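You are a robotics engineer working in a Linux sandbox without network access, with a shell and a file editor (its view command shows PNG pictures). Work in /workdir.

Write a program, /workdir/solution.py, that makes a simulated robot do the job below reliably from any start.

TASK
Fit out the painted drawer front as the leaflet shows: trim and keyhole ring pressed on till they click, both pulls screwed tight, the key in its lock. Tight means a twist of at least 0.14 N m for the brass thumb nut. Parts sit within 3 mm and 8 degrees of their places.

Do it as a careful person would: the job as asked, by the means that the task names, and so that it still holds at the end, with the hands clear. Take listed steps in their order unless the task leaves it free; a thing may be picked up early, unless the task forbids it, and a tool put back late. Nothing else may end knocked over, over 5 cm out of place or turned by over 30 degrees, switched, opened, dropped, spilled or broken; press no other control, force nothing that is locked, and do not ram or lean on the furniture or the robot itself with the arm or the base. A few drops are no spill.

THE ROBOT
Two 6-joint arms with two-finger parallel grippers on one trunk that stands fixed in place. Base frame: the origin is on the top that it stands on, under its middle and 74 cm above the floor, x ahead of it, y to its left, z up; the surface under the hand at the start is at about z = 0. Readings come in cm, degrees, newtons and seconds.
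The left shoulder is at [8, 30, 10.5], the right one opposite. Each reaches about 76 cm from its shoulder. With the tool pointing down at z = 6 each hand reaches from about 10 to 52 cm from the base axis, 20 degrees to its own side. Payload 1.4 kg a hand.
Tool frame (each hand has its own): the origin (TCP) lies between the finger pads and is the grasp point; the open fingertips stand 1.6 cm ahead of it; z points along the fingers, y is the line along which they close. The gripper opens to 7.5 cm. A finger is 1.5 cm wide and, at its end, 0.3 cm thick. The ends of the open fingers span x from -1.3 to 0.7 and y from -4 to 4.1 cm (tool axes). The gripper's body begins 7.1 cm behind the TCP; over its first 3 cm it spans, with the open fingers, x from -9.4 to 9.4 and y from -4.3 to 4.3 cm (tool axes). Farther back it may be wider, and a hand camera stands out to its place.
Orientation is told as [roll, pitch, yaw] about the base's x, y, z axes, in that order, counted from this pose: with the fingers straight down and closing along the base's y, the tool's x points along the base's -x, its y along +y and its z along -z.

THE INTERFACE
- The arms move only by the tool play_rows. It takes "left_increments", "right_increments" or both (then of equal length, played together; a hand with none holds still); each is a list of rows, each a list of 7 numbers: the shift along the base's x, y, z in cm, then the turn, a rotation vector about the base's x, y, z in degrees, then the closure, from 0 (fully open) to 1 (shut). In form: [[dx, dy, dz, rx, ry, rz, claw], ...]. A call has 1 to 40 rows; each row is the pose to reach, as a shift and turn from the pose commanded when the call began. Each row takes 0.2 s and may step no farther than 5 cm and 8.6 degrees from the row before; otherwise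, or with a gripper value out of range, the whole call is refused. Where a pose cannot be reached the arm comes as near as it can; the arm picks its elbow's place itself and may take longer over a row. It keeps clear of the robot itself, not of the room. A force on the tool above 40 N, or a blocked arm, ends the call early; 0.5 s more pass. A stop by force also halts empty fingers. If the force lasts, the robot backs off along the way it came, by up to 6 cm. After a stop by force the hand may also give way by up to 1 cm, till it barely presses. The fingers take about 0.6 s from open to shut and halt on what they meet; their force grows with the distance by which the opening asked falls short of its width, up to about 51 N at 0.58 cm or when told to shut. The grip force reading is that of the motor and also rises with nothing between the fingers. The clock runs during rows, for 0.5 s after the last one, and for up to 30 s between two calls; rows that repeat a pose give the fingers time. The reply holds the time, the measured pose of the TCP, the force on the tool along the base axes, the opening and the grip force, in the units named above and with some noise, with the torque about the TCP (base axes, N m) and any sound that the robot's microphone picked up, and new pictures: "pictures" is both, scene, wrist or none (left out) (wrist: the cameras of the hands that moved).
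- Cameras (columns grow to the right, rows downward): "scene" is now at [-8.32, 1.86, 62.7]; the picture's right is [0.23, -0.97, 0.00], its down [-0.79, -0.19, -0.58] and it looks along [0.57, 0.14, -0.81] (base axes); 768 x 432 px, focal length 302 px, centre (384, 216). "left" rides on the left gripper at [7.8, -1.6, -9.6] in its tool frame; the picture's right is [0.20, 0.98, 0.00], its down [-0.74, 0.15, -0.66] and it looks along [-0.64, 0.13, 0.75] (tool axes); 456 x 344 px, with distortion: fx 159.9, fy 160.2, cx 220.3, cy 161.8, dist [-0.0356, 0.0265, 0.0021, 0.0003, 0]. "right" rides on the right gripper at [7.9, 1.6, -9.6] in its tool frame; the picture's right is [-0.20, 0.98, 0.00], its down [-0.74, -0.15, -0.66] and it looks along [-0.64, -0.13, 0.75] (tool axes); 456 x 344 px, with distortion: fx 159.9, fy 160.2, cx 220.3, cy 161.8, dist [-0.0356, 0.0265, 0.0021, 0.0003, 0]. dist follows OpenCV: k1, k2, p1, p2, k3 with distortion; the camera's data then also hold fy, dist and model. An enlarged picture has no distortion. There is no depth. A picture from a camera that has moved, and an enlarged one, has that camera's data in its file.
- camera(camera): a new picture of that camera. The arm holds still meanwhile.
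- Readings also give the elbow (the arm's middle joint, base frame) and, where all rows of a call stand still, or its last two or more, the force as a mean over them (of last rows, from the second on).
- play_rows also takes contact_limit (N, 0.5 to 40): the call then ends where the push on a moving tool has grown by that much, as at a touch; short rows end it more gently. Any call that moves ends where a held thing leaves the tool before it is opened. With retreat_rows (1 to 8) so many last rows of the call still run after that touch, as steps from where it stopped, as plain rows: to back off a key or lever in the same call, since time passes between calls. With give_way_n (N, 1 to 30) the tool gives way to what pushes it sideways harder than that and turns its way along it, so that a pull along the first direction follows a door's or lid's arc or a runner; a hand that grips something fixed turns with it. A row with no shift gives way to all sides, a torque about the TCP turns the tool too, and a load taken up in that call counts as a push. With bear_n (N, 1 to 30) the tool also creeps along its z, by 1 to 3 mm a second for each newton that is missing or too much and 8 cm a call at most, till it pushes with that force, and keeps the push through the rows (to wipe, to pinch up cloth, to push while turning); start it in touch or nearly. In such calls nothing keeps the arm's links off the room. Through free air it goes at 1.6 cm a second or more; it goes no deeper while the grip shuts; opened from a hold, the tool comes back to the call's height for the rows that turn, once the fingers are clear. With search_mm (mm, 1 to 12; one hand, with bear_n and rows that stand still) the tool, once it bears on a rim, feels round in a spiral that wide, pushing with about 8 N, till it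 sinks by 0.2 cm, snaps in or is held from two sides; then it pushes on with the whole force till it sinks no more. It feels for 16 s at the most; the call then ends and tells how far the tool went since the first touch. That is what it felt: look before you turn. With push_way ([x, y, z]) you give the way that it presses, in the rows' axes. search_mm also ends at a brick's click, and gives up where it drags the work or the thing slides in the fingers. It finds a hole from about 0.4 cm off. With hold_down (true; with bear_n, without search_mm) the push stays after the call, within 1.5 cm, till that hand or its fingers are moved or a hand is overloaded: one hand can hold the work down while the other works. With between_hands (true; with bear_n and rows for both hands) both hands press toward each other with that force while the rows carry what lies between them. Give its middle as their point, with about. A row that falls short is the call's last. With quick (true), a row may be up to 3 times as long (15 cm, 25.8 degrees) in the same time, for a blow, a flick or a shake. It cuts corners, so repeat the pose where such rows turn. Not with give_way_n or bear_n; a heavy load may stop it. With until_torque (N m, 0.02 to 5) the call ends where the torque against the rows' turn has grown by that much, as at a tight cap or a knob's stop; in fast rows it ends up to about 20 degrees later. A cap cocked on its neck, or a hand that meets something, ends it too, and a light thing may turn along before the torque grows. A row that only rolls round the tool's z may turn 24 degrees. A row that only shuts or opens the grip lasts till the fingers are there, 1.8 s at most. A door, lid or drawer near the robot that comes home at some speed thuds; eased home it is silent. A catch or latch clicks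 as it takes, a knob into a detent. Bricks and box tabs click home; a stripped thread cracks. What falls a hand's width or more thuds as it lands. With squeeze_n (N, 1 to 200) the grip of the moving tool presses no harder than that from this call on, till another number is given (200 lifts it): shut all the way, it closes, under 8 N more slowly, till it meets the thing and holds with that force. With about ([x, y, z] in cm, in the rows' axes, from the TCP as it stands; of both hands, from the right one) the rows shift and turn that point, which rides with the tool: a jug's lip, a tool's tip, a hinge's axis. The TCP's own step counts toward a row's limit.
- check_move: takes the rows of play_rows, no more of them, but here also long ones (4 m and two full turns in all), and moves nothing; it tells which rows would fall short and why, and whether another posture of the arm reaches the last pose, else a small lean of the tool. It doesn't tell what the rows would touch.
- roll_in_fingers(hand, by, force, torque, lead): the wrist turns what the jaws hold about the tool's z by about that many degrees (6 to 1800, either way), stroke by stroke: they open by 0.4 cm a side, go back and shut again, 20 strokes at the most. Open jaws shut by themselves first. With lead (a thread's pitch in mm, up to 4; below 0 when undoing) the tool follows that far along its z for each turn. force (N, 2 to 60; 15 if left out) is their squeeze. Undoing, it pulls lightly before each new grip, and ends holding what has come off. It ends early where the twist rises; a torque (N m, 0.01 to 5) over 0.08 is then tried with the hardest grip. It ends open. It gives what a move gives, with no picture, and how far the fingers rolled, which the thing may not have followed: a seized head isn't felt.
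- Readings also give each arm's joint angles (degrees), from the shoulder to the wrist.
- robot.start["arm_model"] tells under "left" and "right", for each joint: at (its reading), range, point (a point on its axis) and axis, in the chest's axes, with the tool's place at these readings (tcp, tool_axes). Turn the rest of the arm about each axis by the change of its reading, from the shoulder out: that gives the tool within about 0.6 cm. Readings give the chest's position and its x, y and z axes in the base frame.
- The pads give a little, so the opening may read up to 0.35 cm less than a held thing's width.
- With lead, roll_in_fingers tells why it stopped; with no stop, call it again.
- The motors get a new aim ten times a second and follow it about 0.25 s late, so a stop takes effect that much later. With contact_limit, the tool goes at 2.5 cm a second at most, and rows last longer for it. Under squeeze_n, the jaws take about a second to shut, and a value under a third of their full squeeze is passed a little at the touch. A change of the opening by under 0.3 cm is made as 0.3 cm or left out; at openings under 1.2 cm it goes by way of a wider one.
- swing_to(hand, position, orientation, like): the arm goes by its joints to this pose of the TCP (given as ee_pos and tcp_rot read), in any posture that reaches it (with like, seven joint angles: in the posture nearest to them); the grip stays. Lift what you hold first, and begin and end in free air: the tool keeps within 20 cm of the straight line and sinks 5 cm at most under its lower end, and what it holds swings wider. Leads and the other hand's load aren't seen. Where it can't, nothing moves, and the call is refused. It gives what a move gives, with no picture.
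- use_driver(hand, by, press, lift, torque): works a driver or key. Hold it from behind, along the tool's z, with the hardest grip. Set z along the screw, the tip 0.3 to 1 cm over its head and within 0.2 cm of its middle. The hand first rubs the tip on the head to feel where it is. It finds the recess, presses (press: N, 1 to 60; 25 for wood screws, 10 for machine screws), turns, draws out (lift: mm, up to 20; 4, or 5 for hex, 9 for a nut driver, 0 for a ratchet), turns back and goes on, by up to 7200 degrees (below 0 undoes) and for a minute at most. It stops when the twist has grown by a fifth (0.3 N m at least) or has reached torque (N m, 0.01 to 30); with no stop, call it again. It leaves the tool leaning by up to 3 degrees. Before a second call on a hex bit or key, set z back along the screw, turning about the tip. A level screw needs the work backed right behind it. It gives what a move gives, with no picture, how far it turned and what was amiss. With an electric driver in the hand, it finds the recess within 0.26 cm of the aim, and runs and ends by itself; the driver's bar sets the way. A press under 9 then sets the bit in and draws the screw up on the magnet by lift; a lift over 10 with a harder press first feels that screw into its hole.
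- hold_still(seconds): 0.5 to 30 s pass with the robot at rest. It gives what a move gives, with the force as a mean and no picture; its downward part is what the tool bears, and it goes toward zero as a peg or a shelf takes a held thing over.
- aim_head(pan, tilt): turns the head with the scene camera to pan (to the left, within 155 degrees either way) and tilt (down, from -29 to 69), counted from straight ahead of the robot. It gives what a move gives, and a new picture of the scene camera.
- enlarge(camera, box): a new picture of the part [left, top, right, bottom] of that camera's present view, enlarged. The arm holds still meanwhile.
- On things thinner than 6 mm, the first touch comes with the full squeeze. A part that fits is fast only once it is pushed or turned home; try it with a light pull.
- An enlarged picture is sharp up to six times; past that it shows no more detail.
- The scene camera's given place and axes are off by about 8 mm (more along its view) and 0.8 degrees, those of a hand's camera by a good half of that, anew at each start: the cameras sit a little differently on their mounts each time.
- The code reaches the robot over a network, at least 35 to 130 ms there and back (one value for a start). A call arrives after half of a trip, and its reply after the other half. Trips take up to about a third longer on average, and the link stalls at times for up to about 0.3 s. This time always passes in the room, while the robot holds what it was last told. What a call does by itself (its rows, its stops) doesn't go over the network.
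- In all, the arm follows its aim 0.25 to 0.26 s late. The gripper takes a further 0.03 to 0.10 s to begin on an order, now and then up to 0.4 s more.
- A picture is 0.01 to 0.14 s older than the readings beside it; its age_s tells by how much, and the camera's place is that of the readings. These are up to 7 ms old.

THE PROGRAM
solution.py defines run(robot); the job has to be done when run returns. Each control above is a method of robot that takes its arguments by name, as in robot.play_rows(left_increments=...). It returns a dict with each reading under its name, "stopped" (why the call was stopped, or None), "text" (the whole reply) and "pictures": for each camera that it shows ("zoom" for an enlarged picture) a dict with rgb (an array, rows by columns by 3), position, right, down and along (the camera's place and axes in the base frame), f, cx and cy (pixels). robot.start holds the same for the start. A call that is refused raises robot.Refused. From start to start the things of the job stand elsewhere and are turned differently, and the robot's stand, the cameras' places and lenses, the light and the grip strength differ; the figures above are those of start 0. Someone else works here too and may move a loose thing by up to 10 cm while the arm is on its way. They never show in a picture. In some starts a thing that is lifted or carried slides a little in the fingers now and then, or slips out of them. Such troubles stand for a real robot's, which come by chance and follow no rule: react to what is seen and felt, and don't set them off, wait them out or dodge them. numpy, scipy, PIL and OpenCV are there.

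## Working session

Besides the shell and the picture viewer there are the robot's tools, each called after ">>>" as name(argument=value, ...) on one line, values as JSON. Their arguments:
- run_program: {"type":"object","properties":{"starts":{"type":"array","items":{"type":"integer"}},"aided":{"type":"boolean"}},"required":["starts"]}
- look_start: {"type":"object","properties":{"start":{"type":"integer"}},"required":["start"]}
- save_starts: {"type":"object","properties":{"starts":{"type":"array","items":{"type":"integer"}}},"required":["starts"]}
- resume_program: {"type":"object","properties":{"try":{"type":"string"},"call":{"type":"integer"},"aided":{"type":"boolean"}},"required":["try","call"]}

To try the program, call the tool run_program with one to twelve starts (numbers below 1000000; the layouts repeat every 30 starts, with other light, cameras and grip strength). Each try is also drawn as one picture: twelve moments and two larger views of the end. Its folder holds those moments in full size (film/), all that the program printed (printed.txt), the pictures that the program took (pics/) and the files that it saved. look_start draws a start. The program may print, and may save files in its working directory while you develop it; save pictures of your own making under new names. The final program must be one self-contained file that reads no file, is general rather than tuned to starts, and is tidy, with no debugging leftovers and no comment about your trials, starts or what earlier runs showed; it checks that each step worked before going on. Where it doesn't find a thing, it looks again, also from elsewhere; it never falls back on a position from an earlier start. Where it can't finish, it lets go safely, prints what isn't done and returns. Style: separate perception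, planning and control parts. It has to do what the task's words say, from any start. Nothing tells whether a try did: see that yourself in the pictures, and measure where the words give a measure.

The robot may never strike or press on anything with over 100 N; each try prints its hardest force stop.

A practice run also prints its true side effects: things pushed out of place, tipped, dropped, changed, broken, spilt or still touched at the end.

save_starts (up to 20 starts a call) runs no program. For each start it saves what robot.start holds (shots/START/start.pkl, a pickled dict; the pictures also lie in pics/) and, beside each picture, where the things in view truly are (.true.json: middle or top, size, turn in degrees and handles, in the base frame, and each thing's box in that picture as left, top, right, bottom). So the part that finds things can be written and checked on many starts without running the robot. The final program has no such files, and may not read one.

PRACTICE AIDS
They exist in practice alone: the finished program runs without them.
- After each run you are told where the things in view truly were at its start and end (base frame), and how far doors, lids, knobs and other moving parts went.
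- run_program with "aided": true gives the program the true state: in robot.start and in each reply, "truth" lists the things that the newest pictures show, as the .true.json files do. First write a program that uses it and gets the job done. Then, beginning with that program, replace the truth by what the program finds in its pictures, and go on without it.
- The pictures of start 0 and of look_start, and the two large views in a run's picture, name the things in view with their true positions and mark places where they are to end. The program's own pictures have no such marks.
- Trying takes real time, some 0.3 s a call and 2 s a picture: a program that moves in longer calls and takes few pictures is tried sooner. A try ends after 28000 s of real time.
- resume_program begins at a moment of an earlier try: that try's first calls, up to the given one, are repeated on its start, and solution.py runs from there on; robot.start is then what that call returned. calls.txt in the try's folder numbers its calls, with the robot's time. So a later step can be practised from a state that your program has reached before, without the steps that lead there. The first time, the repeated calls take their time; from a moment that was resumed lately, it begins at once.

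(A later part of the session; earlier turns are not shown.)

```bash
cd /workdir && cat src/p35*.py dev/harness.py dev/build.py dev/tools.py dev/plan_test.py
```

```text
# ======================================================================================
# Perception: finding the kit and its loose parts
# ======================================================================================

# The tones of the parts' materials, how widely they scatter, and the materials that have them.
LOOKS = [((0.28, 1.0, 2.35), (0.07, 0.22, 0.17), ("brass", "brass_face", "bore", "gold", "orange")),
         ((0.29, 0.41, 2.05), (0.06, 0.1, 0.17), ("walnut", "walnut_side")),
         ((-0.7, -0.18, 2.3), (0.2, 0.2, 0.18), ("teal", "teal_side")),
         ((0.08, 0.18, 2.36), (0.04, 0.09, 0.1), ("key", "key_face"))]
LOOK_OF = np.array([next((i for i, look in enumerate(LOOKS) if name in look[2]), -1) for name in MATERIALS])
GROUND_SCATTER = np.array([0.035, 0.08, 0.13], np.float32)
SEARCHED = rectangle(30, 55, (5, 0))


def within(points, outline):
    return np.all((points[..., :2] > outline.min(axis=0)) & (points[..., :2] < outline.max(axis=0)), axis=-1)


def find_kit(view):
    """The fit of the kit to a view given in the base frame, by way of the board's paint."""
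    cell, half = 0.5, 140
    places = np.dstack([*(np.indices((2 * half, 2 * half)) - half) * cell + [[[30]], [[0]]],
                        np.full((2 * half, 2 * half), -TABLE_LEVEL)])
    pixels = view.project(places)
    warmth = tones(view.sample(pixels))[..., :2].sum(axis=2)
    painted = (warmth > np.median(warmth) + 0.7) & view.inside(pixels)
    guesses = []
    for yaw in range(-45, 46, 3):
        stencil = np.zeros((121, 121), np.float32)
        corners = apply(flat_pose(0, 0, 0, yaw), at_height(BOARD_OUTLINE, 0))[:, 1::-1] / cell + 60
        cv2.fillPoly(stencil, [np.round(corners).astype(np.int32)], 1)
        stencil = 2 * stencil - cv2.dilate(stencil, np.ones((9, 9)))
        cover = cv2.filter2D(painted.astype(np.float32), -1, stencil, borderType=cv2.BORDER_CONSTANT)
        guesses.append((cover.max(), flat_pose(*places.reshape(-1, 3)[cover.argmax()], yaw)))
    guess = max(guesses, key=lambda guess: guess[0])[1]
    return fit_shape([view], KIT, guess, spread(np.array([1.5, 1.5, 0.8]), np.array([0.8, 0.8, 2])), 9, enough=0.8, tries=12)


def smooth_field(places, values, scatter):
    """A polynomial function of place through most of the values."""
    x, y = ((places[:, :2] - places[:, :2].mean(axis=0)) / (places[:, :2].std(axis=0) + 2)).T.astype(np.float32)
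    terms = np.stack([np.ones_like(x), x, y, x * x, x * y, y * y, x ** 3, x ** 4], axis=1)
    middle, some = np.median(values, axis=0), slice(None, None, len(x) // 2000 + 1)
    factors = np.zeros((8, 3))
    for width in (8, 5, 3, 2, 1.5, 1.5):
        misses = (values[some] - middle - terms[some] @ factors) / (scatter * width)
        weighted = terms[some] / (1 + (misses ** 2).sum(axis=1, keepdims=True)) ** 2
        factors = np.linalg.solve(weighted.T @ terms[some] + 2 * np.eye(8), weighted.T @ (values[some] - middle))
    return middle + terms @ factors.astype(np.float32)


class Finder:
    """Finds the parts that a view shows besides the known scenery and the bodies of the robot."""

    def __init__(self, view, scenery, relief, robot):
        self.view, self.scenery, self.relief, self.robot = view, [(scenery, np.eye(4))], relief, robot
        self.coarse = coarse = view.halved() if view.focal > 250 else view
        drawing = Drawing(coarse, self.scenery + robot)
        materials, self.levels = drawing.material_map(), drawing.level_map()
        self.places = coarse.on_level(np.dstack(np.indices(materials.shape)[::-1]) + 0.5, self.levels[..., None])
        tone = tones(coarse.smooth)
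        sheet = materials == MATERIALS.index("sheet")
        if sheet.sum() > 200:
            tone += tones(COLOURS["sheet"]) - np.median(tone[sheet], axis=0)
        self.table = materials == MATERIALS.index("table")
        self.strangeness = np.full(materials.shape, np.nan, np.float32)
        for name in (*GROUNDS, "ply_edge", "block_side", "paint_side"):
            shown = materials == MATERIALS.index(name)
            usual = shown & within(self.places, rectangle(24, 49, (3, 0)))
            if usual.sum() > 30:
                field = smooth_field(self.places[usual], tone[usual], GROUND_SCATTER)
                expected = np.tile(np.median(field, axis=0), (shown.sum(), 1))
                expected[usual[shown]] = field
                self.strangeness[shown] = np.linalg.norm((tone[shown] - expected) / GROUND_SCATTER, axis=1)
        self.odds = np.array([np.minimum(self.strangeness, 4.0) - np.linalg.norm((tone - np.float32(mean)) / np.float32(scatter), axis=2)
                              for mean, scatter, _ in LOOKS])
        self.odds = np.clip(np.nan_to_num(self.odds) / 1.5, -1, 1)
        borders = cv2.morphologyEx(materials, cv2.MORPH_GRADIENT, np.ones((3, 3))) > 0
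        self.odds[:, borders] *= 0.45
        self.open = within(self.places, SEARCHED) & ~self.paper()

    def on_grid(self, mask):
        pixels = self.coarse.project(Relief.places())
        return (self.coarse.sample(pixels, mask.astype(np.uint8)) > 0) & self.coarse.inside(pixels)

    def paper(self):
        """The pixels of the leaflet, whose drawings aren't parts, and of other large foreign things."""
        foreign = self.on_grid(self.table & (self.strangeness > 2.2) & (self.odds[:3].max(axis=0) < 0)).astype(np.uint8)
        foreign = cv2.morphologyEx(foreign, cv2.MORPH_OPEN, Relief.brush(0.3))
        blocked = Relief()
        blocked.heights = cv2.erode(cv2.dilate(foreign, np.ones((41, 81))), np.ones((47, 87)))
        return self.table & (blocked.height(self.places) > 0)

    def clutter(self):
        """A relief of the foreign things: low ones, but rising behind the sheet as the leaflet does."""
        foreign = self.on_grid(self.table & (self.strangeness > 2.5)).astype(np.uint8)
        foreign = cv2.morphologyEx(foreign, cv2.MORPH_OPEN, Relief.brush(0.9))
        foreign = cv2.morphologyEx(foreign, cv2.MORPH_CLOSE, np.ones((31, 31)))
        behind = Relief.places()[..., 0] - SHEET_OUTLINE[:, 0].max() - 4
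        relief = Relief()
        relief.heights += (foreign * (3 + np.clip(1.6 * behind, 0, 20))).astype(np.float32)
        return relief

    def stencils(self, kind, pose):
        """The corner of a window round the part, and for each look the pixels in it that would have it."""
        low, high = self.coarse.window(apply(pose, kind.shape.corners), 1)
        looks = LOOK_OF[Drawing(self.coarse.cropped(low, high), [(kind.shape, pose)]).material_map()]
        return low, [(look, (looks == look).astype(np.float32)) for look in np.unique(looks) if look >= 0]

    def support(self, kind, pose, reach):
        """The best shift of the part within the reach, the pixels that then speak for it, and its area."""
        low, stencils = self.stencils(kind, pose)
        if not stencils:
            return np.zeros(2), 0, 1
        first = np.maximum(low - reach, 0)
        last = low + stencils[0][1].shape[::-1] + reach
        window = np.s_[first[1]:last[1], first[0]:last[0]]
        odds = self.odds[(slice(None), *window)]
        higher = self.levels[window] > apply(pose, kind.shape.points)[:, 2].min() + 0.5
        least = np.where(higher, -0.15, -1).astype(np.float32)
        shared = odds[[look for look, _ in stencils]].max(axis=0)
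        votes = sum(cv2.matchTemplate(np.maximum((odds[look] + shared) / 2, least), stencil, cv2.TM_CCORR)
                    for look, stencil in stencils)
        _, most, _, corner = cv2.minMaxLoc(votes)
        return first + corner - low, most, sum(stencil.sum() for _, stencil in stencils)

    def guesses(self, kind, rows, columns):
        """The likeliest poses of a kind of part on a blob of pixels."""
        pixels, level = np.c_[columns, rows] + 0.5, self.levels[rows, columns].min()
        places = self.coarse.on_level(pixels, level + 0.7)
        middle, centre = places.mean(axis=0), (kind.shape.low + kind.shape.high) / 2
        along = np.linalg.eigh(np.cov(places[:, :2].T))[1][:, 1]
        reach = (np.ptp(pixels, axis=0) / 2).astype(int) + 3
        found, step = [], 30 if kind.shape.radius < 2 else 15
        for tilt in kind.rests:
            for yaw in np.arange(0, 360 / (kind.symmetry if tilt % 180 == 0 else 1), step):
                axes = rotation((np.degrees(np.arctan2(along[1], along[0])) + yaw) * Z_AXIS) @ rotation(tilt * Y_AXIS)
                height = level - ((kind.shape.points - centre) @ axes[2]).min()
                pose = make_pose(axes, self.coarse.on_level(pixels.mean(axis=0), height) - axes @ centre)
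                shift, votes, area = self.support(kind, pose, reach)
                if area > 6 * len(pixels):
                    break
                target = self.coarse.on_level(pixels.mean(axis=0) + shift, height)
                found.append((votes / self.coarse.scale(middle) ** 2, votes / area, make_pose(axes, target - axes @ centre)))
        return sorted(found, key=lambda guess: -guess[0])[:4]

    def fitted(self, kind, pose, expected=False):
        """The part of this kind that fits best near the pose. If it isn't expected there, its colours must fit too."""
        width = 0.7 * self.view.scale(pose[:3, 3])
        view = self.view.cropped(*self.view.window(apply(pose, kind.shape.corners), width + 12))
        tilt = 8 if tilt_of(pose) > 5 else 3
        fit = fit_shape([view], kind.shape, pose, spread(np.array([0.5, 0.5, 0.15]), np.array([tilt, tilt, 10])),
                        width, self.scenery, self.robot, SURE_QUALITY if expected else 0, 5)
        _, votes, area = self.support(kind, fit.pose, 0)
        quality = fit.match * (1 if expected else min(1, max(votes, 0) / area / 0.6))
        return Part(kind, fit.pose, quality, max(votes, 1) * (fit.match / self.coarse.scale(pose[:3, 3])) ** 2)

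    def refitted(self, part):
        """The part as this picture shows it, if it still lies about where it was believed to."""
        poses = turns_of(part.pose, 8)[:4 if part.kind is KEY else 1]
        return max((self.fitted(part.kind, pose, True) for pose in poses), key=lambda fit: fit.quality)

    def explain(self, kinds, rows, columns):
        """The parts that could make a blob, the likeliest first."""
        guesses = [(*guess, kind) for kind in kinds for guess in self.guesses(kind, rows, columns) if guess[1] > 0.15]
        most = max((guess[0] for guess in guesses), default=0)
        parts = [self.fitted(kind, landing) for area, _, pose, kind in guesses if area > 0.7 * most
                 for landing in self.relief.landings(kind.shape, pose, pose[:3, 3] - self.view.pose[:3, 3])]
        parts = [part for part in parts if part.quality > LEAST_QUALITY and self.view.shows(part.outline())]
        return sorted(parts, key=lambda part: -part.evidence)

    def strike_out(self, part, blobs):
        drawn = Drawing(self.coarse, [(part.kind.shape, part.pose)]).ids > 0
        about = cv2.dilate(drawn.astype(np.uint8), np.ones((5, 5))) > 0
        self.odds[:, drawn], self.strangeness[about], blobs[about] = 0, 0, 0

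    def search(self, kinds, expected=()):
        """For each thing in view that may be one of these kinds of part, the ways to explain it."""
        looks = np.unique([LOOK_OF[MATERIALS.index(piece.material)] for kind in kinds for piece in kind.shape.pieces])
        blobs = ((self.odds[looks].max(axis=0) > 0.5) & self.open).astype(np.uint8)
        blobs = cv2.morphologyEx(cv2.morphologyEx(blobs, cv2.MORPH_CLOSE, np.ones((3, 3))), cv2.MORPH_OPEN, np.ones((3, 3)))
        refits = [self.refitted(part) for part in expected]
        things = [[part] for part in refits if part.quality > SURE_QUALITY]
        for thing in things:
            self.strike_out(thing[0], blobs)
        for _ in range(60):
            count, labels, sizes, middles = cv2.connectedComponentsWithStats(blobs)
            areas = [size / self.coarse.scale(self.places[int(row), int(column)]) ** 2
                     for size, (column, row) in zip(sizes[1:, cv2.CC_STAT_AREA], middles[1:])]
            if count < 2 or max(areas) < 1.0:
                break
            rows, columns = np.nonzero(labels == 1 + np.argmax(areas))
            parts = self.explain(kinds, rows, columns)
            if parts:
                things.append(parts)
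                self.strike_out(parts[0], blobs)
            if not parts or blobs[rows, columns].all():
                blobs[rows, columns] = 0
        for part in refits:
            same = [thing for thing in things if np.linalg.norm(thing[0].middle() - part.middle()) < 1.5]
            if not same:
                things.append([part])
            elif LEAST_QUALITY < part.quality <= SURE_QUALITY:
                same[0][:] = sorted([*same[0], part], key=lambda other: -other.evidence)
        return things


def survey(bench, view, robot, doubted=()):
    """Adds to the bench the parts that the view shows, and looks anew at those in doubt."""
    kinds = [kind for kind in LEAFLET_ORDER if kind is not KEY and bench.free_seats(kind)] or [KEY]
    expected = [part for part in bench.loose() if part in doubted or part.quality < SURE_QUALITY and view.shows(part.outline())]
    finder = Finder(view, bench.scenery(expected), bench.relief(expected), robot)
    bench.revise(finder.search(kinds, expected), expected)
    return finder
"""Tracing, checkpoints and replay for development runs. install(globals(), ...) wraps the program."""
import pickle, time, sys, io, os, traceback, resource, functools, glob
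import numpy as np, cv2
np.set_printoptions(precision=2,suppress=True,linewidth=200)
class Rec:
    def __init__(s,robot,n=0):
        s.r=robot; s.start=robot.start; s.Refused=robot.Refused; s.n=n; s.f=open('log.pkl','wb'); s.t=robot.start.get('t',0)
        pickle.dump((0,'start',{},robot.start),s.f)
    def __getattr__(s,name):
        f=getattr(s.r,name)
        def g(**k):
            t=time.time(); s.n+=1
            try: o=f(**k)
            except s.Refused as e:
                pickle.dump((s.n,name,k,{'refused':str(e)}),s.f); raise
            c={a:b for a,b in o.items() if a!='text'}; c['_wall']=time.time()-t
            c['pictures']={a:{x:y for x,y in b.items() if x!='rgb'} for a,b in o.get('pictures',{}).items()}
            pickle.dump((s.n,name,k,c),s.f); s.f.flush(); s.t=o.get('t',s.t)
            return o
        return g
def read_log(folder):
    out=[]
    with open(folder+'/log.pkl','rb') as f:
        while True:
            try: out.append(pickle.load(f))
            except Exception: return out
def registry(G):
    R={'KEY_IN_HOLDER':G['KEY_IN_HOLDER']}
    for k in G['LEAFLET_ORDER']:
        R['kind '+k.name]=k
        for i,s in enumerate(k.seats): R[f'seat {k.name} {i}']=s
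    for n,v in G.items():
        if isinstance(v,type) and v.__module__==G['Job'].__module__: R['class '+n]=v
    return R
def freeze(G,job,path):
    R={id(v):n for n,v in registry(G).items()}; R[id(job.head.link.robot)]='robot'; R[id(job.bench.made)]='made'
    def enc(o,memo):
        if id(o) in R: return ('ref',R[id(o)])
        if id(o) in memo: return ('old',memo[id(o)])
        if id(type(o)) in R:
            memo[id(o)]=i=len(memo); return ('obj',i,R[id(type(o))],{k:enc(v,memo) for k,v in vars(o).items() if k not in('smooth','widened')})
        if isinstance(o,dict) and 'text' not in o: return ('dict',{k:enc(v,memo) for k,v in o.items()})
        if isinstance(o,list): return ('list',[enc(v,memo) for v in o])
        return ('raw',o)
    pickle.dump(enc(job,{}),open(path,'wb'))
def thaw(G,path,robot):
    R=registry(G); R['robot']=robot; R['made']={}; memo={}
    def dec(e):
        if e[0]=='ref': return R[e[1]]
        if e[0]=='old': return memo[e[1]]
        if e[0]=='obj':
            o=memo[e[1]]=object.__new__(R[e[2]]); o.__dict__.update({k:dec(v) for k,v in e[3].items()})
            if e[2]=='class Relief': o.widened={}
            return o
        if e[0]=='dict': return {k:dec(v) for k,v in e[1].items()}
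        if e[0]=='list': return [dec(v) for v in e[1]]
        return e[1]
    return dec(pickle.load(open(path,'rb')))
def trace(G,rec,out,checkpoints=True):
    t0=time.time(); sb=G['step_between']; last={}
    def say(*a): print(f'{rec.n:4d} {rec.t:6.0f} {time.time()-t0:5.0f}',*a,file=out,flush=True)
    def P(T): return f"{T[:3,3]} y{G['yaw_of'](T):.0f} t{G['tilt_of'](T):.0f}"
    def tool(T): return f"{T[:3,3]} y{G['yaw_of'](T@G['make_pose'](G['FINGERS_DOWN'])):.0f} l{180-G['tilt_of'](T):.0f}"
    def part(p): return f'{p.kind.name} {P(p.pose)} q{p.quality:.2f}'
    def wrap(cls,name,after=None,before=None):
        owner=G[cls] if cls else None; f=getattr(owner,name) if cls else G[name]
        @functools.wraps(f)
        def g(*a,**k):
            b=before(*a,**k) if before else None
            r=f(*a,**k)
            if after: after(r,b,*a,**k)
            return r
        setattr(owner,name,g) if cls else G.__setitem__(name,g)
    def F(arm): return f"F{np.array(arm.read('contact_force'))} M{np.array(arm.read('moment'))} gap{arm.gap()} g{arm.read('grasp_force')} s{arm.strain}"
    wrap(None,'fit_shape',lambda r,b,*a,**k: last.update(fit=r))
    wrap('Head','find_kit',lambda r,b,s: say('kit',P(r),'m%.2f'%last['fit'].match))
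    wrap('Head','overview',lambda r,b,*a: say('overview m%.2f'%last['fit'].match,r.size))
    wrap(None,'survey',lambda r,b,bench,*a,**k: say('survey:',*['\n       '+part(p) for p in bench.loose() if p not in b],'\n       lost:',[p.kind.name for p in b if p not in bench.parts],'known',len(bench.loose())),lambda bench,*a,**k: list(bench.parts))
    wrap('Arm','calibrate',lambda r,b,s,*a: say('calibrate',s.side,s.mount[:3,3],'m%.2f'%last['fit'].match))
    wrap('Arm','locate',lambda r,b,s,*a: last.update(loc=f"loc{sb(b,s.pose())} m{last['fit'].match:.2f}"+('' if r else ' LOST')),lambda s,*a: s.pose())
    wrap('Hand','look',lambda r,b,s,points=None: points is None and say('  look',last['loc']))
    wrap('Hand','measure',lambda r,b,s,p: say('  measure',last['loc'],'->',part(r[0]),'d',sb(p.pose,r[0].pose)))
    wrap('Hand','watch',lambda r,b,s,goal=None: say('  watch',last['loc'],'dH',sb(s.arm.pose()@b,s.held_pose()),'m%.2f'%last['fit'].match,*(['err',sb(goal,s.held_pose())] if goal is not None else [])),lambda s,*a: s.grip)
    wrap('Hand','travel',lambda r,b,s,q: say(' travel',s.arm.side,tool(s.arm.pose()),'miss',sb(s.arm.errors.true_pose(q),s.arm.pose())[:3],'%.0fs'%(rec.t-b)),lambda *a: rec.t)
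    wrap('Job','plan',lambda m,b,s,p: say('plan',part(p),m.side,'cost %.1f'%m.cost,'take',tool(m.tool()),'->','seat' if m.seat is not None else 'STOP',P(m.goal),tool(m.goal@m.grasp),'%.1fs'%(time.process_time()-b)),lambda *a: time.process_time())
    wrap('Job','search_near',None,lambda s,p: say('search_near',p))
    wrap('Arm','set_gap',lambda r,b,s,g: say('  set_gap %.2f'%g,tool(s.pose()),F(s)))
    wrap('Arm','feel_for_hole',lambda r,b,s: say('  FEEL',sb(b,s.pose()),F(s),{k:v for k,v in s.link.readings.items() if not k.startswith(('left','right','chest','head','t','pic'))}),lambda s: s.pose())
    wrap('Arm','press',lambda r,b,s,f: say('  press',f,'clicked',s.link.clicked,sb(b,s.pose())[:3],F(s)),lambda s,f: s.pose())
    wrap('Hand','sink',lambda r,b,s,goal,d: say('  sink',sb(goal,s.held_pose()),F(s.arm)))
    wrap('Hand','press_with_fingertips',None,lambda *a: say('FINGERTIPS'))
    wrap('Hand','back_off',None,lambda s: say('BACK OFF',s.arm.side,F(s.arm)))
    wrap('Arm','roll',lambda r,b,s,poses,o,**k: say('  roll',len(poses),'%.1f'%o,k,'miss',sb(poses[-1],s.pose()),F(s),r and 'STOPPED '+r[:60]))
    wrap('NutTurner','caught',lambda r,b,s: say('  caught',r,sb(b,s.arm.pose())[:3],'span',s.span),lambda s: s.arm.pose())
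    wrap('NutTurner','height',lambda r,b,s: say('  height %.3f'%r,'m%.2f'%last['fit'].match,last['loc']))
    def heard(r,b,s,control,**k):
        if r.get('heard') or r.get('stopped'): say('   HEARD',r.get('heard'),(r.get('stopped') or '')[:150])
    wrap('Link','call',heard)
    def begin(job,kind):
        say('=====',kind.name,'cpu %.0f rss %.0f'%(time.process_time(),resource.getrusage(0).ru_maxrss/1e3))
        if checkpoints: freeze(G,job,f'job_{rec.n}.pkl')
    wrap('Job','fit_one',None,begin)
    init=G['Setback'].__init__
    def raised(s,*a): init(s,*a); say('SETBACK',*a)
    G['Setback'].__init__=raised
    return say
def install(G,resume=None,steps=None,quiet=True):
    real=G['run']
    def run(robot):
        cv2.setNumThreads(1)
        rec=Rec(robot,resume[1] if resume else 0); out=open('trace.txt','w'); say=trace(G,rec,out); count=[0]
        if quiet: G['print']=lambda *a: (say('PRINT',*a), count.__setitem__(0,count[0]+1) if a[0].startswith('Setback') else print(*a))
        if steps:
            f=G['Job'].fit_one; done=[0]
            def limited(s,k):
                if done[0]>=steps: raise G['Unfinished']('the trial ends here')
                done[0]+=1; f(s,k)
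            G['Job'].fit_one=limited
        try:
            if resume: thaw(G,f'/workdir/runs/{resume[0]}/job_{resume[1]}.pkl',rec).run()
            else: real(rec)
        except Exception:
            say(traceback.format_exc()); print(traceback.format_exc()[-500:])
        print('setbacks',count[0],'t %.0f'%rec.t,'calls',rec.n,'cpu %.0f rss %.0f'%(time.process_time(),resource.getrusage(0).ru_maxrss/1e3))
    G['run']=run
class Done(BaseException): pass
class Replay:
    """Answers the program's calls from a recorded try."""
    class Refused(Exception): pass
    def __init__(s,folder,n=0,until=10**9):
        s.folder=folder; L=read_log(folder); s.start=L[0][3]; s.log={e[0]:e for e in L}; s.n=n; s.t=0; s.until=until
    def __getattr__(s,name):
        def g(**k):
            s.n+=1
            if s.n>s.until or s.n not in s.log: raise Done
            _,n,k0,o=s.log[s.n]
            if n!=name: print('diverged',s.n,n,name); raise Done
            if 'refused' in o: raise s.Refused(o['refused'])
            o=dict(o,text=''); s.t=o.get('t',s.t)
            o['pictures']={c:dict(p,rgb=cv2.imread(f'{s.folder}/pics/{s.n:03d}_{c}.png')[...,::-1].copy()) for c,p in o['pictures'].items()}
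            return o
        return g
import glob,sys,types
def source(upto='p99'):
    return ''.join(open(f).read() for f in sorted(glob.glob('/workdir/src/p*.py')) if f.split('/')[-1][:3]<=upto)
def load(upto='p99'):
    import os
    path='/tmp/sol.py'; open(path,'w').write(source(upto))
    m=types.ModuleType('sol'); m.__file__=path; sys.modules['sol']=m
    exec(compile(source(upto),path,'exec'),m.__dict__); return m
if __name__=='__main__':
    # no argument: the clean program; otherwise the arguments of harness.install, e.g. "steps=3" or "resume=('020_start1',412)" or ""
    tail=f"\n\nimport sys\nsys.path.insert(0,'/workdir/dev')\nimport harness\nharness.install(globals(),{sys.argv[1]})\n" if len(sys.argv)>1 else ''
    open('/workdir/solution.py','w').write(source()+tail)
import sys,pickle,glob,time
sys.path.insert(0,'/workdir/dev')
import build; S=build.load()
from sol import *
from mont import mont
from stitch import stitch
np.set_printoptions(precision=3,suppress=True,linewidth=170)
def rundir(run,start='*'): return glob.glob(f'/workdir/runs/{int(run):03d}_start{start}')[0]
def load(run,start='*'): return pickle.load(open(rundir(run,start)+'/log.pkl','rb'))
def cam_pose(p): return make_pose(Rotation.from_matrix(np.array([p['right'],p['down'],p['along']]).T).as_matrix(),p['position'])
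def mkview(p,pose=None):
    rgb=p['rgb']; c=(p['cx'],p['cy'])
    if 'dist' in p:
        K=np.array([[p['f'],0,p['cx']-.5],[0,p['fy'],p['cy']-.5],[0,0,1]]); K2=K.copy(); K2[1,1]=p['f']
        m=cv2.initUndistortRectifyMap(K,np.array(p['dist']),None,K2,rgb.shape[1::-1],cv2.CV_32FC1); rgb=cv2.remap(rgb,*m,cv2.INTER_CUBIC)
    return View(rgb,p['f'],c,cam_pose(p) if pose is None else pose)
def overlay(view,bodies,which=None,scale=2,edges=None):
    im=cv2.resize(view.rgb,None,fx=scale,fy=scale,interpolation=cv2.INTER_CUBIC)
    d=Drawing(view,bodies)
    for b in (range(len(bodies)) if which is None else which):
        e=d.edges(b,2.0)
        if e is None: continue
        e.search(2.5)
        for u,t,o in zip(e.pixels,e.trust()/e.weights,e.offsets):
            c=(0,255,0) if t>.3 and abs(o)<1.2 else (255,0,255)
            x,y=(u*scale).astype(int); im[y,x]=c
    return im
def ortho(v,x0,x1,y0,y1,z,res,grid=1.0):
    xs=x1-(np.arange(int((x1-x0)/res))+.5)*res; ys=y1-(np.arange(int((y1-y0)/res))+.5)*res
    Y,X=np.meshgrid(ys,xs); u=v.project(np.stack([X,Y,np.full_like(X,z)],-1))-.5
    im=cv2.remap(v.rgb,u[...,0].astype('f4'),u[...,1].astype('f4'),cv2.INTER_CUBIC)
    if grid:
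        for x in range(int(np.ceil(x0)),int(np.floor(x1))+1):
            r=int((x1-x)/res); cv2.putText(im,str(x),(0,r),0,.4,(255,255,255))
            for y in range(int(np.ceil(y0)),int(np.floor(y1))+1):
                c=int((y1-y)/res); cv2.drawMarker(im,(c,r),(0,255,255),cv2.MARKER_CROSS,4)
        for y in range(int(np.ceil(y0)),int(np.floor(y1))+1): cv2.putText(im,str(y),(int((y1-y)/res),12),0,.4,(255,255,255))
    return im
def save(im,name='o'): cv2.imwrite(f'/workdir/pics/{name}.png',im[...,::-1])
def loadW(run,start='*'):
    W=pickle.load(open(rundir(run,start)+'/W.pkl','rb'))
    for w in W: w['views']=[View(*v) for v in w['views']]
    return W
KINDS={k.name:k for k in vars(S).values() if isinstance(k,Kind)}; KINDS.update({k.name:k for k in LEAVES})
def dots(v,bodies,which,col=(0,255,0),sp=4.):
    im=v.rgb.copy(); d=Drawing(v,bodies)
    for b in which:
        e=d.edges(b,sp)
        if e is not None:
            for u in e.pixels.astype(int): im[u[1],u[0]]=col
    return im
import sys; sys.path.insert(0,'/workdir/dev')
from hd import *
NAMES={'long moulding':LONG_MOULDING,'short moulding':SHORT_MOULDING,'corner rosette':ROSETTE,'left carved leaf':LEAVES[0],'right carved leaf':LEAVES[1],'brass back plate':PLATE,'brass bail pull':BAIL,'brass thumb nut':NUT,'drawer key':KEY}
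def nominal():
    P=[Part(LONG_MOULDING,flat_pose(x,0,-2)) for x in (14.6,19.4)]
    for s in (1,-1):
        P+=[Part(SHORT_MOULDING,flat_pose(10.8,s*29,-2,90)),Part(ROSETTE,flat_pose(19.3,s*25,-2)),Part(ROSETTE,flat_pose(20.1,s*31.5,-2)),Part(LEAVES[s<0],flat_pose(8.15,s*38.5,-2)),
            Part(PLATE,flat_pose(-7.2,s*34.5,-1.2)),Part(BAIL,flat_pose(1.05,s*33.5,-1.55)),Part(NUT,flat_pose(15.3,s*33.5,-2)),Part(NUT,flat_pose(15.3,s*39,-2))]
    return P+[Part(RING,flat_pose(20.2,38.45,-2)),Part(KEY,KEY_IN_HOLDER)]
def lay(kind,x,y,z,yaw,tilt):
    ax=rotation(yaw*Z_AXIS)@rotation(tilt*Y_AXIS); return make_pose(ax,(x,y,z-(kind.shape.points@ax[2]).min()))
def spaces_for(kx,ky,bench,without):
    st=pickle.load(open('/workdir/shots/0/start.pkl','rb')); base=make_pose(position=(-kx,-ky,-3.4)); chest=make_pose(position=st['chest position'])
    E={s:ArmErrors(Linkage(st['arm_model'][s],base@chest),PARKED) for s in ('left','right')}
    pole=(apply(base,(0,0,0)),apply(base,(-3,0,60)),3.)
    return {s:Workspace(E[s],[pole]+E[o].linkage.limbs(PARKED),bench.relief(without),bench.clutter) for s,o in (('left','right'),('right','left'))}
def lean(T): return np.degrees(np.arccos(-T[2,2].clip(-1,1)))
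def whole(kx,ky,edit=None,only=None):
    b=Bench(); b.parts=nominal()
    if edit: edit(b)
    out=[]
    for kind in LEAFLET_ORDER:
        for part in b.loose(kind):
            if only and kind not in only: part.seat=part.pose=b.free_seats(kind)[0]; continue
            line=f'{kind.name[:6]}'
            for n in range(5):
                t=time.time(); sp=spaces_for(kx,ky,b,[part]); pl=MovePlanner(kind,b.free_seats(kind),sp); m=pl.best(part.pose,{s:x.linkage.pose(PARKED) for s,x in sp.items()})
                line+=f' {m.side[0]}{m.cost:.0f}({lean(m.tool()):.0f}>{lean(m.goal@m.grasp):.0f})'
                if not np.isfinite(m.cost): line+=' FAIL'; break
                if m.seat is not None: break
                line+=f'@{m.goal[:3,3].round(0).astype(int).tolist()}t{tilt_of(m.goal):.0f} {time.time()-t:.1f}s'
                part.pose=m.goal if tilt_of(m.goal)>80 or kind.spins==1 else flat_pose(*m.goal[:2,3],apply(m.goal,kind.shape.points)[:,2].min()-.1)
            part.seat=part.pose=m.seat if m.seat is not None else b.free_seats(kind)[0]; out.append(line)
    print(kx,ky,' | '.join(out))
if __name__=='__main__':
    for kx,ky in ((29.2,2),(29.2,22),(29.2,-18),(24.2,12),(29.2,12)): whole(kx,ky)
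```

```bash
cd /workdir && grep -v '^       ' runs/018_start0/trace.txt | cut -c1-210 | sed -n 1,75p
```

```text
   0      0     0 kit [29.22  2.31  3.4 ] y-1 t0 m0.86
   0      0     0 ===== long moulding cpu 1 rss 108
   1      3     2  travel left [-4.51 47.   17.47] y46 l25 miss [-0.04 -0.05 -0.1 ] 3s
   2      5     4  travel right [ -2.94 -51.82  17.59] y-44 l25 miss [ 0.08 -0.04  0.02] 2s
   7      6     8 overview m0.91 [1521  612]
   7      6    14 survey: 
   7      6    14 plan long moulding [14.66 -0.   -2.03] y-180 t1 q0.98 left cost 2.7 take [14.63  0.18 -0.26] y-90 l8 -> seat [7.1 0.  0. ] y180 t0 [7.1  0.19 1.77] y-90 l8 0.1s
   8     16    20  travel left [ 1.45 14.65  9.24] y-20 l11 miss [-0.08  0.12  0.38] 10s
   9     16    21 calibrate left [ 8.09 -1.97 -9.94] m0.92
  10     16    22   look loc[ 0.07  0.45 -0.27 -0.85  0.91  0.91] m0.95
  11     20    24  travel left [14.88  0.21  4.65] y-90 l8 miss [ 0.25  0.02 -0.07] 4s
  13     20    26   measure loc[-0.35 -0.12 -0.    0.78  0.06  0.17] m0.92 -> long moulding [14.59 -0.03 -1.98] y180 t1 q0.94 d [-0.07 -0.03  0.05 -0.34  1.5  -0.07]
  13     20    26 plan long moulding [14.59 -0.03 -1.98] y180 t1 q0.94 left cost 1.0 take [14.61  0.17 -0.21] y-90 l8 -> seat [7.1 0.  0. ] y180 t0 [7.1  0.19 1.77] y-90 l8 0.1s
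  16     22    28   measure loc[-0.1  -0.13  0.06  0.02 -0.06 -0.3 ] m0.91 -> long moulding [14.59 -0.02 -1.99] y180 t0 q0.94 d [ 0.01  0.01 -0.01  0.04 -0.15 -0.03]
  20     26    33   set_gap 0.00 [14.71  0.15  0.06] y-90 l8 F[-0.6  0.3  0.2] M[0.02 0.   0.  ] gap1.51 g51.0 s[-0.03  0.04 -0.29]
  23     28    36   watch loc[ 0.   -0.01  0.02  0.01  0.01  0.08] m0.91 dH [ 0.09 -0.02  0.15  0.22 -0.87  0.18] m0.84
  24     30    38  travel left [7.07 0.39 4.13] y-90 l8 miss [-0.08  0.19 -0.48] 2s
  26     30    39   watch loc[ 0.02  0.1  -0.14  0.27  0.2   0.09] m0.92 dH [ 0.01 -0.01 -0.03 -0.15 -0.99 -0.06] m0.85 err [-0.04  0.3   2.09  0.26 -0.06 -0.  ]
  29     31    41   watch loc[ 0.02  0.02  0.06 -0.   -0.06  0.01] m0.91 dH [-0.   -0.01 -0.01  0.01  0.06 -0.  ] m0.84 err [-0.    0.01  1.47 -0.1  -0.41  0.01]
  30     33    48   sink [-0.02 -0.03  0.37 -0.27 -0.52  0.01] F[-0.3 -0.3  1.3] M[-0.04 -0.14 -0.04] gap1.51 g50.8 s[ 0.04  0.01 -0.48]
  32     33    49   watch loc[-0.07 -0.02 -0.    0.09 -0.03 -0.11] m0.90 dH [-0.01 -0.   -0.   -0.03  0.19  0.07] m0.84 err [ 0.02 -0.04  0.42 -0.17 -0.29  0.03]
  33     37    69    HEARD snap stopped in row 4 (left hand): it sank and bears again, or is held from two sides; the commanded pose is now the measured one
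  33     37    69   FEEL [-0.14 -0.01 -0.38 -0.37 -0.56 -0.18] F[ 0.3 -0.2 -1.6] M[0.04 0.06 0.03] gap1.51 g50.8 s[-0. -0. -0.] {'stopped': 'stopped in row 4 (left hand): it sank and bears again, or is held fro
  33     37    69   press 31 clicked True [0. 0. 0.] F[ 0.3 -0.2 -1.6] M[0.04 0.06 0.03] gap1.51 g50.8 s[-0. -0. -0.]
  34     38    71   set_gap 2.36 [7.03 0.14 1.96] y-90 l8 F[-0.2  0.6  0. ] M[ 0.02 -0.03 -0.01] gap2.3 g0.0 s[-0.    0.01  0.01]
  37     39    73   measure loc[-0.    0.02 -0.03  0.07  0.02  0.08] m0.92 -> long moulding [7.09 0.03 0.08] y-180 t1 q0.88 d [-0.01  0.03  0.08  0.24 -0.78  0.04]
  37     39    73 ===== long moulding cpu 9 rss 188
  37     39    73 plan long moulding [19.48  0.   -2.04] y180 t1 q0.97 left cost 3.4 take [19.45  0.32 -0.22] y-90 l15 -> seat [-7.1  0.   0. ] y180 t0 [-7.1   0.32  1.81] y-90 l15 0.1s
  38     42    75  travel left [19.34  0.22  5.19] y-91 l17 miss [-0.14 -0.06  0.4 ] 3s
  40     42    76   measure loc[-0.1  -0.14  0.09 -0.08  0.05 -0.22] m0.83 -> long moulding [19.39 -0.03 -2.  ] y180 t0 q0.96 d [-0.09 -0.03  0.03 -0.22  1.42 -0.05]
  40     42    76 plan long moulding [19.39 -0.03 -2.  ] y180 t0 q0.96 left cost 3.4 take [19.41  2.3  -0.2 ] y-90 l15 -> seat [-7.1  0.   0. ] y180 t0 [-7.1   2.32  1.81] y-90 l15 0.0s
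  41     43    77  travel left [19.3   2.38  4.18] y-91 l17 miss [-0.13  0.06 -0.61] 1s
  43     43    78   measure loc[ 0.02 -0.   -0.01  0.    0.04 -0.02] m0.84 -> long moulding [19.39 -0.02 -2.01] y180 t1 q0.93 d [-0.    0.01 -0.01  0.01  0.15 -0.03]
  43     43    78 plan long moulding [19.39 -0.02 -2.01] y180 t1 q0.93 left cost 3.4 take [19.41  2.31 -0.21] y-90 l15 -> seat [-7.1  0.   0. ] y180 t0 [-7.1   2.32  1.81] y-90 l15 0.1s
  46     44    81   measure loc[ 0.04  0.01 -0.   -0.06  0.    0.02] m0.82 -> long moulding [19.4  -0.04 -2.02] y180 t1 q0.90 d [ 0.01 -0.03 -0.01 -0.04  0.07 -0.01]
  48     47    83   set_gap 0.00 [19.46  2.28 -0.18] y-90 l15 F[-1.5  0.6 -0.5] M[ 0.01 -0.03 -0.02] gap1.51 g50.9 s[0.02 0.02 0.04]
  51     48    86   watch loc[ 0.   -0.    0.01  0.    0.04  0.01] m0.83 dH [ 0.04  0.03 -0.03  0.17 -0.97  0.02] m0.86
  52     53    92  travel left [-7.12  2.42  4.36] y-89 l15 miss [-0.05  0.12 -0.28] 4s
  54     53    93   watch loc[-0.03 -0.04 -0.16  0.28  0.21  0.  ] m0.89 dH [-0.03 -0.06  0.   -0.72  1.61 -0.21] m0.77 err [-0.02  0.08  2.3  -0.1   2.26  0.  ]
  57     54    96   watch loc[ 0.05  0.01 -0.02  0.02  0.04  0.04] m0.87 dH [ 0.01  0.    0.   -0.02 -0.38  0.03] m0.79 err [-0.05  0.04  1.11  0.13 -0.21 -0.37]
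  60     55    98   watch loc[ 0.    0.    0.02  0.01 -0.05 -0.08] m0.86 dH [-0.    0.    0.01  0.04  0.05  0.03] m0.80 err [-0.01 -0.04  1.07 -0.25 -0.34 -0.1 ]
  61     57   103   sink [-0.01 -0.08  0.58 -0.45 -0.41  0.13] F[0.4 0.3 5.3] M[-0.02  0.02 -0.08] gap1.51 g51.2 s[ 0.03  0.06 -0.68]
  63     57   104   watch loc[-0.04 -0.01  0.02 -0.02  0.01 -0.07] m0.86 dH [-0.02  0.01 -0.    0.04  0.34 -0.03] m0.78 err [-0.02 -0.1   0.62 -0.42  0.01  0.  ]
  64     74   201   FEEL [-0.19 -0.11 -0.67  0.06 -1.06  0.09] F[0.9 2.5 7.9] M[ 0.02  0.12 -0.17] gap1.51 g50.4 s[-0.   -0.   -1.13] {'stopped': None}
  66     74   202   watch loc[ 0.11  0.09  0.03  0.09 -0.2   0.13] m0.85 dH [-0.03  0.03  0.15 -0.1   1.72 -0.29] m0.81 err [-0.   -0.07  0.14 -0.34  0.48 -0.03]
  67     75   208    HEARD snap 
  67     75   208   press 31 clicked True [-0.09  0.01 -0.14] F[ 0.3  3.3 15.8] M[ 0.09  0.24 -0.12] gap1.51 g51.3 s[ 0.09 -0.01 -1.99]
  69     77   215   set_gap 2.36 [-7.45  2.08  1.76] y-90 l15 F[-0.3  1.1 -0.3] M[ 0.03 -0.02 -0.01] gap2.32 g0.0 s[0.25 0.17 0.05]
  72     78   217   measure loc[-0.01 -0.02 -0.09  0.04  0.05 -0.03] m0.86 -> long moulding [-7.09 -0.04  0.02] y-180 t1 q0.80 d [ 0.01 -0.04  0.02 -0.49  0.88  0.02]
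  72     78   217 ===== short moulding cpu 11 rss 188
  72     78   217 plan short moulding [-14.57 -22.49  -3.37] y-170 t1 q0.97 left cost 4.7 take [-15.16 -19.24  -1.55] y-81 l15 -> seat [ 0.  22.1  0. ] y-90 t0 [-3.32 22.1   1.81] y-0 l15 0.1s
  73     82   219  travel left [-15.46 -19.32   3.99] y-81 l15 miss [-0.22 -0.08  0.46] 3s
  75     82   221   measure loc[ 0.27 -0.07 -0.52  0.21 -0.1   0.  ] m0.74 -> short moulding [-14.38 -22.67  -3.61] y-170 t1 q0.94 d [ 0.19 -0.17 -0.24 -1.13  1.86 -0.15]
  75     82   221 plan short moulding [-14.38 -22.67  -3.61] y-170 t1 q0.94 left cost 9.2 take [-14.92 -19.28  -1.48] y-80 l16 -> seat [ 0.  22.1  0. ] y-90 t0 [-3.41 22.1   2.16] y-0 l15 0.1s
  78     84   223   measure loc[-0.03 -0.06 -0.09 -0.07 -0.15 -0.31] m0.74 -> short moulding [-14.32 -22.69  -3.6 ] y-171 t1 q0.92 d [ 0.06 -0.02  0.01 -0.07 -0.09 -0.1 ]
  80     86   225   set_gap 0.00 [-14.96 -19.29  -1.56] y-80 l16 F[-0.1  0.3  0. ] M[ 0.   -0.03  0.  ] gap1.51 g51.0 s[ 0.    0.   -0.01]
  83     88   228   watch loc[-0.01 -0.08 -0.08 -0.11  0.11 -0.09] m0.67 dH [-0.09 -0.01  0.03 -0.09 -0.11  0.04] m0.83
  84     93   236  travel left [-3.59 21.99  5.28] y-0 l15 miss [-0.06 -0.13  0.39] 5s
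  86     93   237   watch loc[-0.03 -0.08 -0.06 -0.44  0.08 -0.2 ] m0.82 dH [ 0.06  0.02 -0.05 -0.1  -0.12  0.02] m0.77 err [-0.12 -0.2   3.16 -0.69 -0.41 -0.38]
  89     94   241   watch loc[-0.    0.   -0.02 -0.12  0.02  0.  ] m0.82 dH [ 0.01 -0.01 -0.01 -0.33 -0.06 -0.1 ] m0.78 err [ 0.06 -0.07  1.17 -0.78 -0.39 -0.03]
  92     95   243   watch loc[ 0.06  0.06  0.03 -0.08 -0.08  0.26] m0.82 dH [-0.01  0.    0.02 -0.72 -0.14 -0.02] m0.77 err [ 0.1   0.22  0.99 -0.35 -0.39  0.57]
  95     96   245   watch loc[ 0.    0.02 -0.02  0.01  0.02 -0.05] m0.82 dH [-0.   -0.02 -0.    0.09 -0.04 -0.06] m0.76 err [-0.06  0.04  0.86  0.01  0.23 -0.09]
  96     98   250   sink [ 0.02 -0.04  0.49 -0.03 -0.01 -0.08] F[-0.1  0.3  5.5] M[ 0.02 -0.01 -0.04] gap1.51 g50.7 s[-0.02  0.02 -0.6 ]
  98     98   251   watch loc[-0.03 -0.01  0.   -0.02  0.04 -0.07] m0.82 dH [ 0.01 -0.    0.04 -0.43 -0.9   0.16] m0.76 err [ 0.02 -0.04  0.55 -0.51 -0.89 -0.  ]
  99    116   336   FEEL [ 0.03  0.01 -0.08  0.03 -0.9  -0.39] F[-3.1  0.7  8.7] M[ 0.   -0.06  0.  ] gap1.51 g51.2 s[-0.   -0.   -1.24] {'stopped': None}
 101    116   337   watch loc[-0.02 -0.01  0.03 -0.03 -0.05 -0.15] m0.81 dH [-0.04 -0.    0.12  0.11 -1.23  0.03] m0.78 err [ 0.05 -0.09  0.67 -0.43 -3.06 -0.54]
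 105    118   345   watch loc[-0.01 -0.01 -0.04 -0.04 -0.01  0.05] m0.82 dH [ 0.03 -0.01 -0.02 -0.16 -0.12 -0.14] m0.78 err [ 0.16 -0.06  0.89 -0.02 -0.21 -0.11]
 108    119   347   watch loc[ 0.   -0.02 -0.03 -0.01 -0.   -0.1 ] m0.82 dH [ 0.02 -0.01 -0.02 -0.33 -0.02 -0.02] m0.78 err [ 0.01  0.02  0.97 -0.26  0.15  0.01]
 109    120   352   sink [ 0.02 -0.01  0.46 -0.24  0.09  0.05] F[-0.1  0.3  4. ] M[ 0.   -0.03 -0.02] gap1.51 g50.7 s[-0.02 -0.01 -0.57]
 111    120   353   watch loc[ 0.01  0.04  0.01  0.01 -0.04  0.11] m0.82 dH [-0.05  0.    0.1  -0.09 -0.97  0.05] m0.74 err [-0.01  0.    0.59 -0.36 -0.88  0.24]
 112    133   415    HEARD None stopped in row 4 (left hand): it sank and bears again, or is held from two sides; the commanded pose is now the measured one
 112    133   415   FEEL [ 0.19 -0.05 -0.56  1.8   1.04 -0.16] F[-0.5 -1.5 -0.4] M[ 0.04 -0.01 -0.04] gap1.51 g51.2 s[-0. -0. -0.] {'stopped': 'stopped in row 4 (left hand): it sank and bears again, or is held 
 114    133   417   watch loc[ 0.    0.04 -0.01 -0.02 -0.03  0.08] m0.79 dH [-0.09 -0.02  0.18  0.64 -1.32 -0.09] m0.76 err [ 0.05 -0.01  0.15  2.05 -1.14  0.04]
 117    136   433    HEARD snap 
 117    136   433   press 31 clicked True [ 0.03  0.01 -0.29] F[-1.1 -0.1 19.5] M[-0.14  0.1   0.07] gap1.51 g51.1 s[-0.04 -0.01 -1.88]
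```

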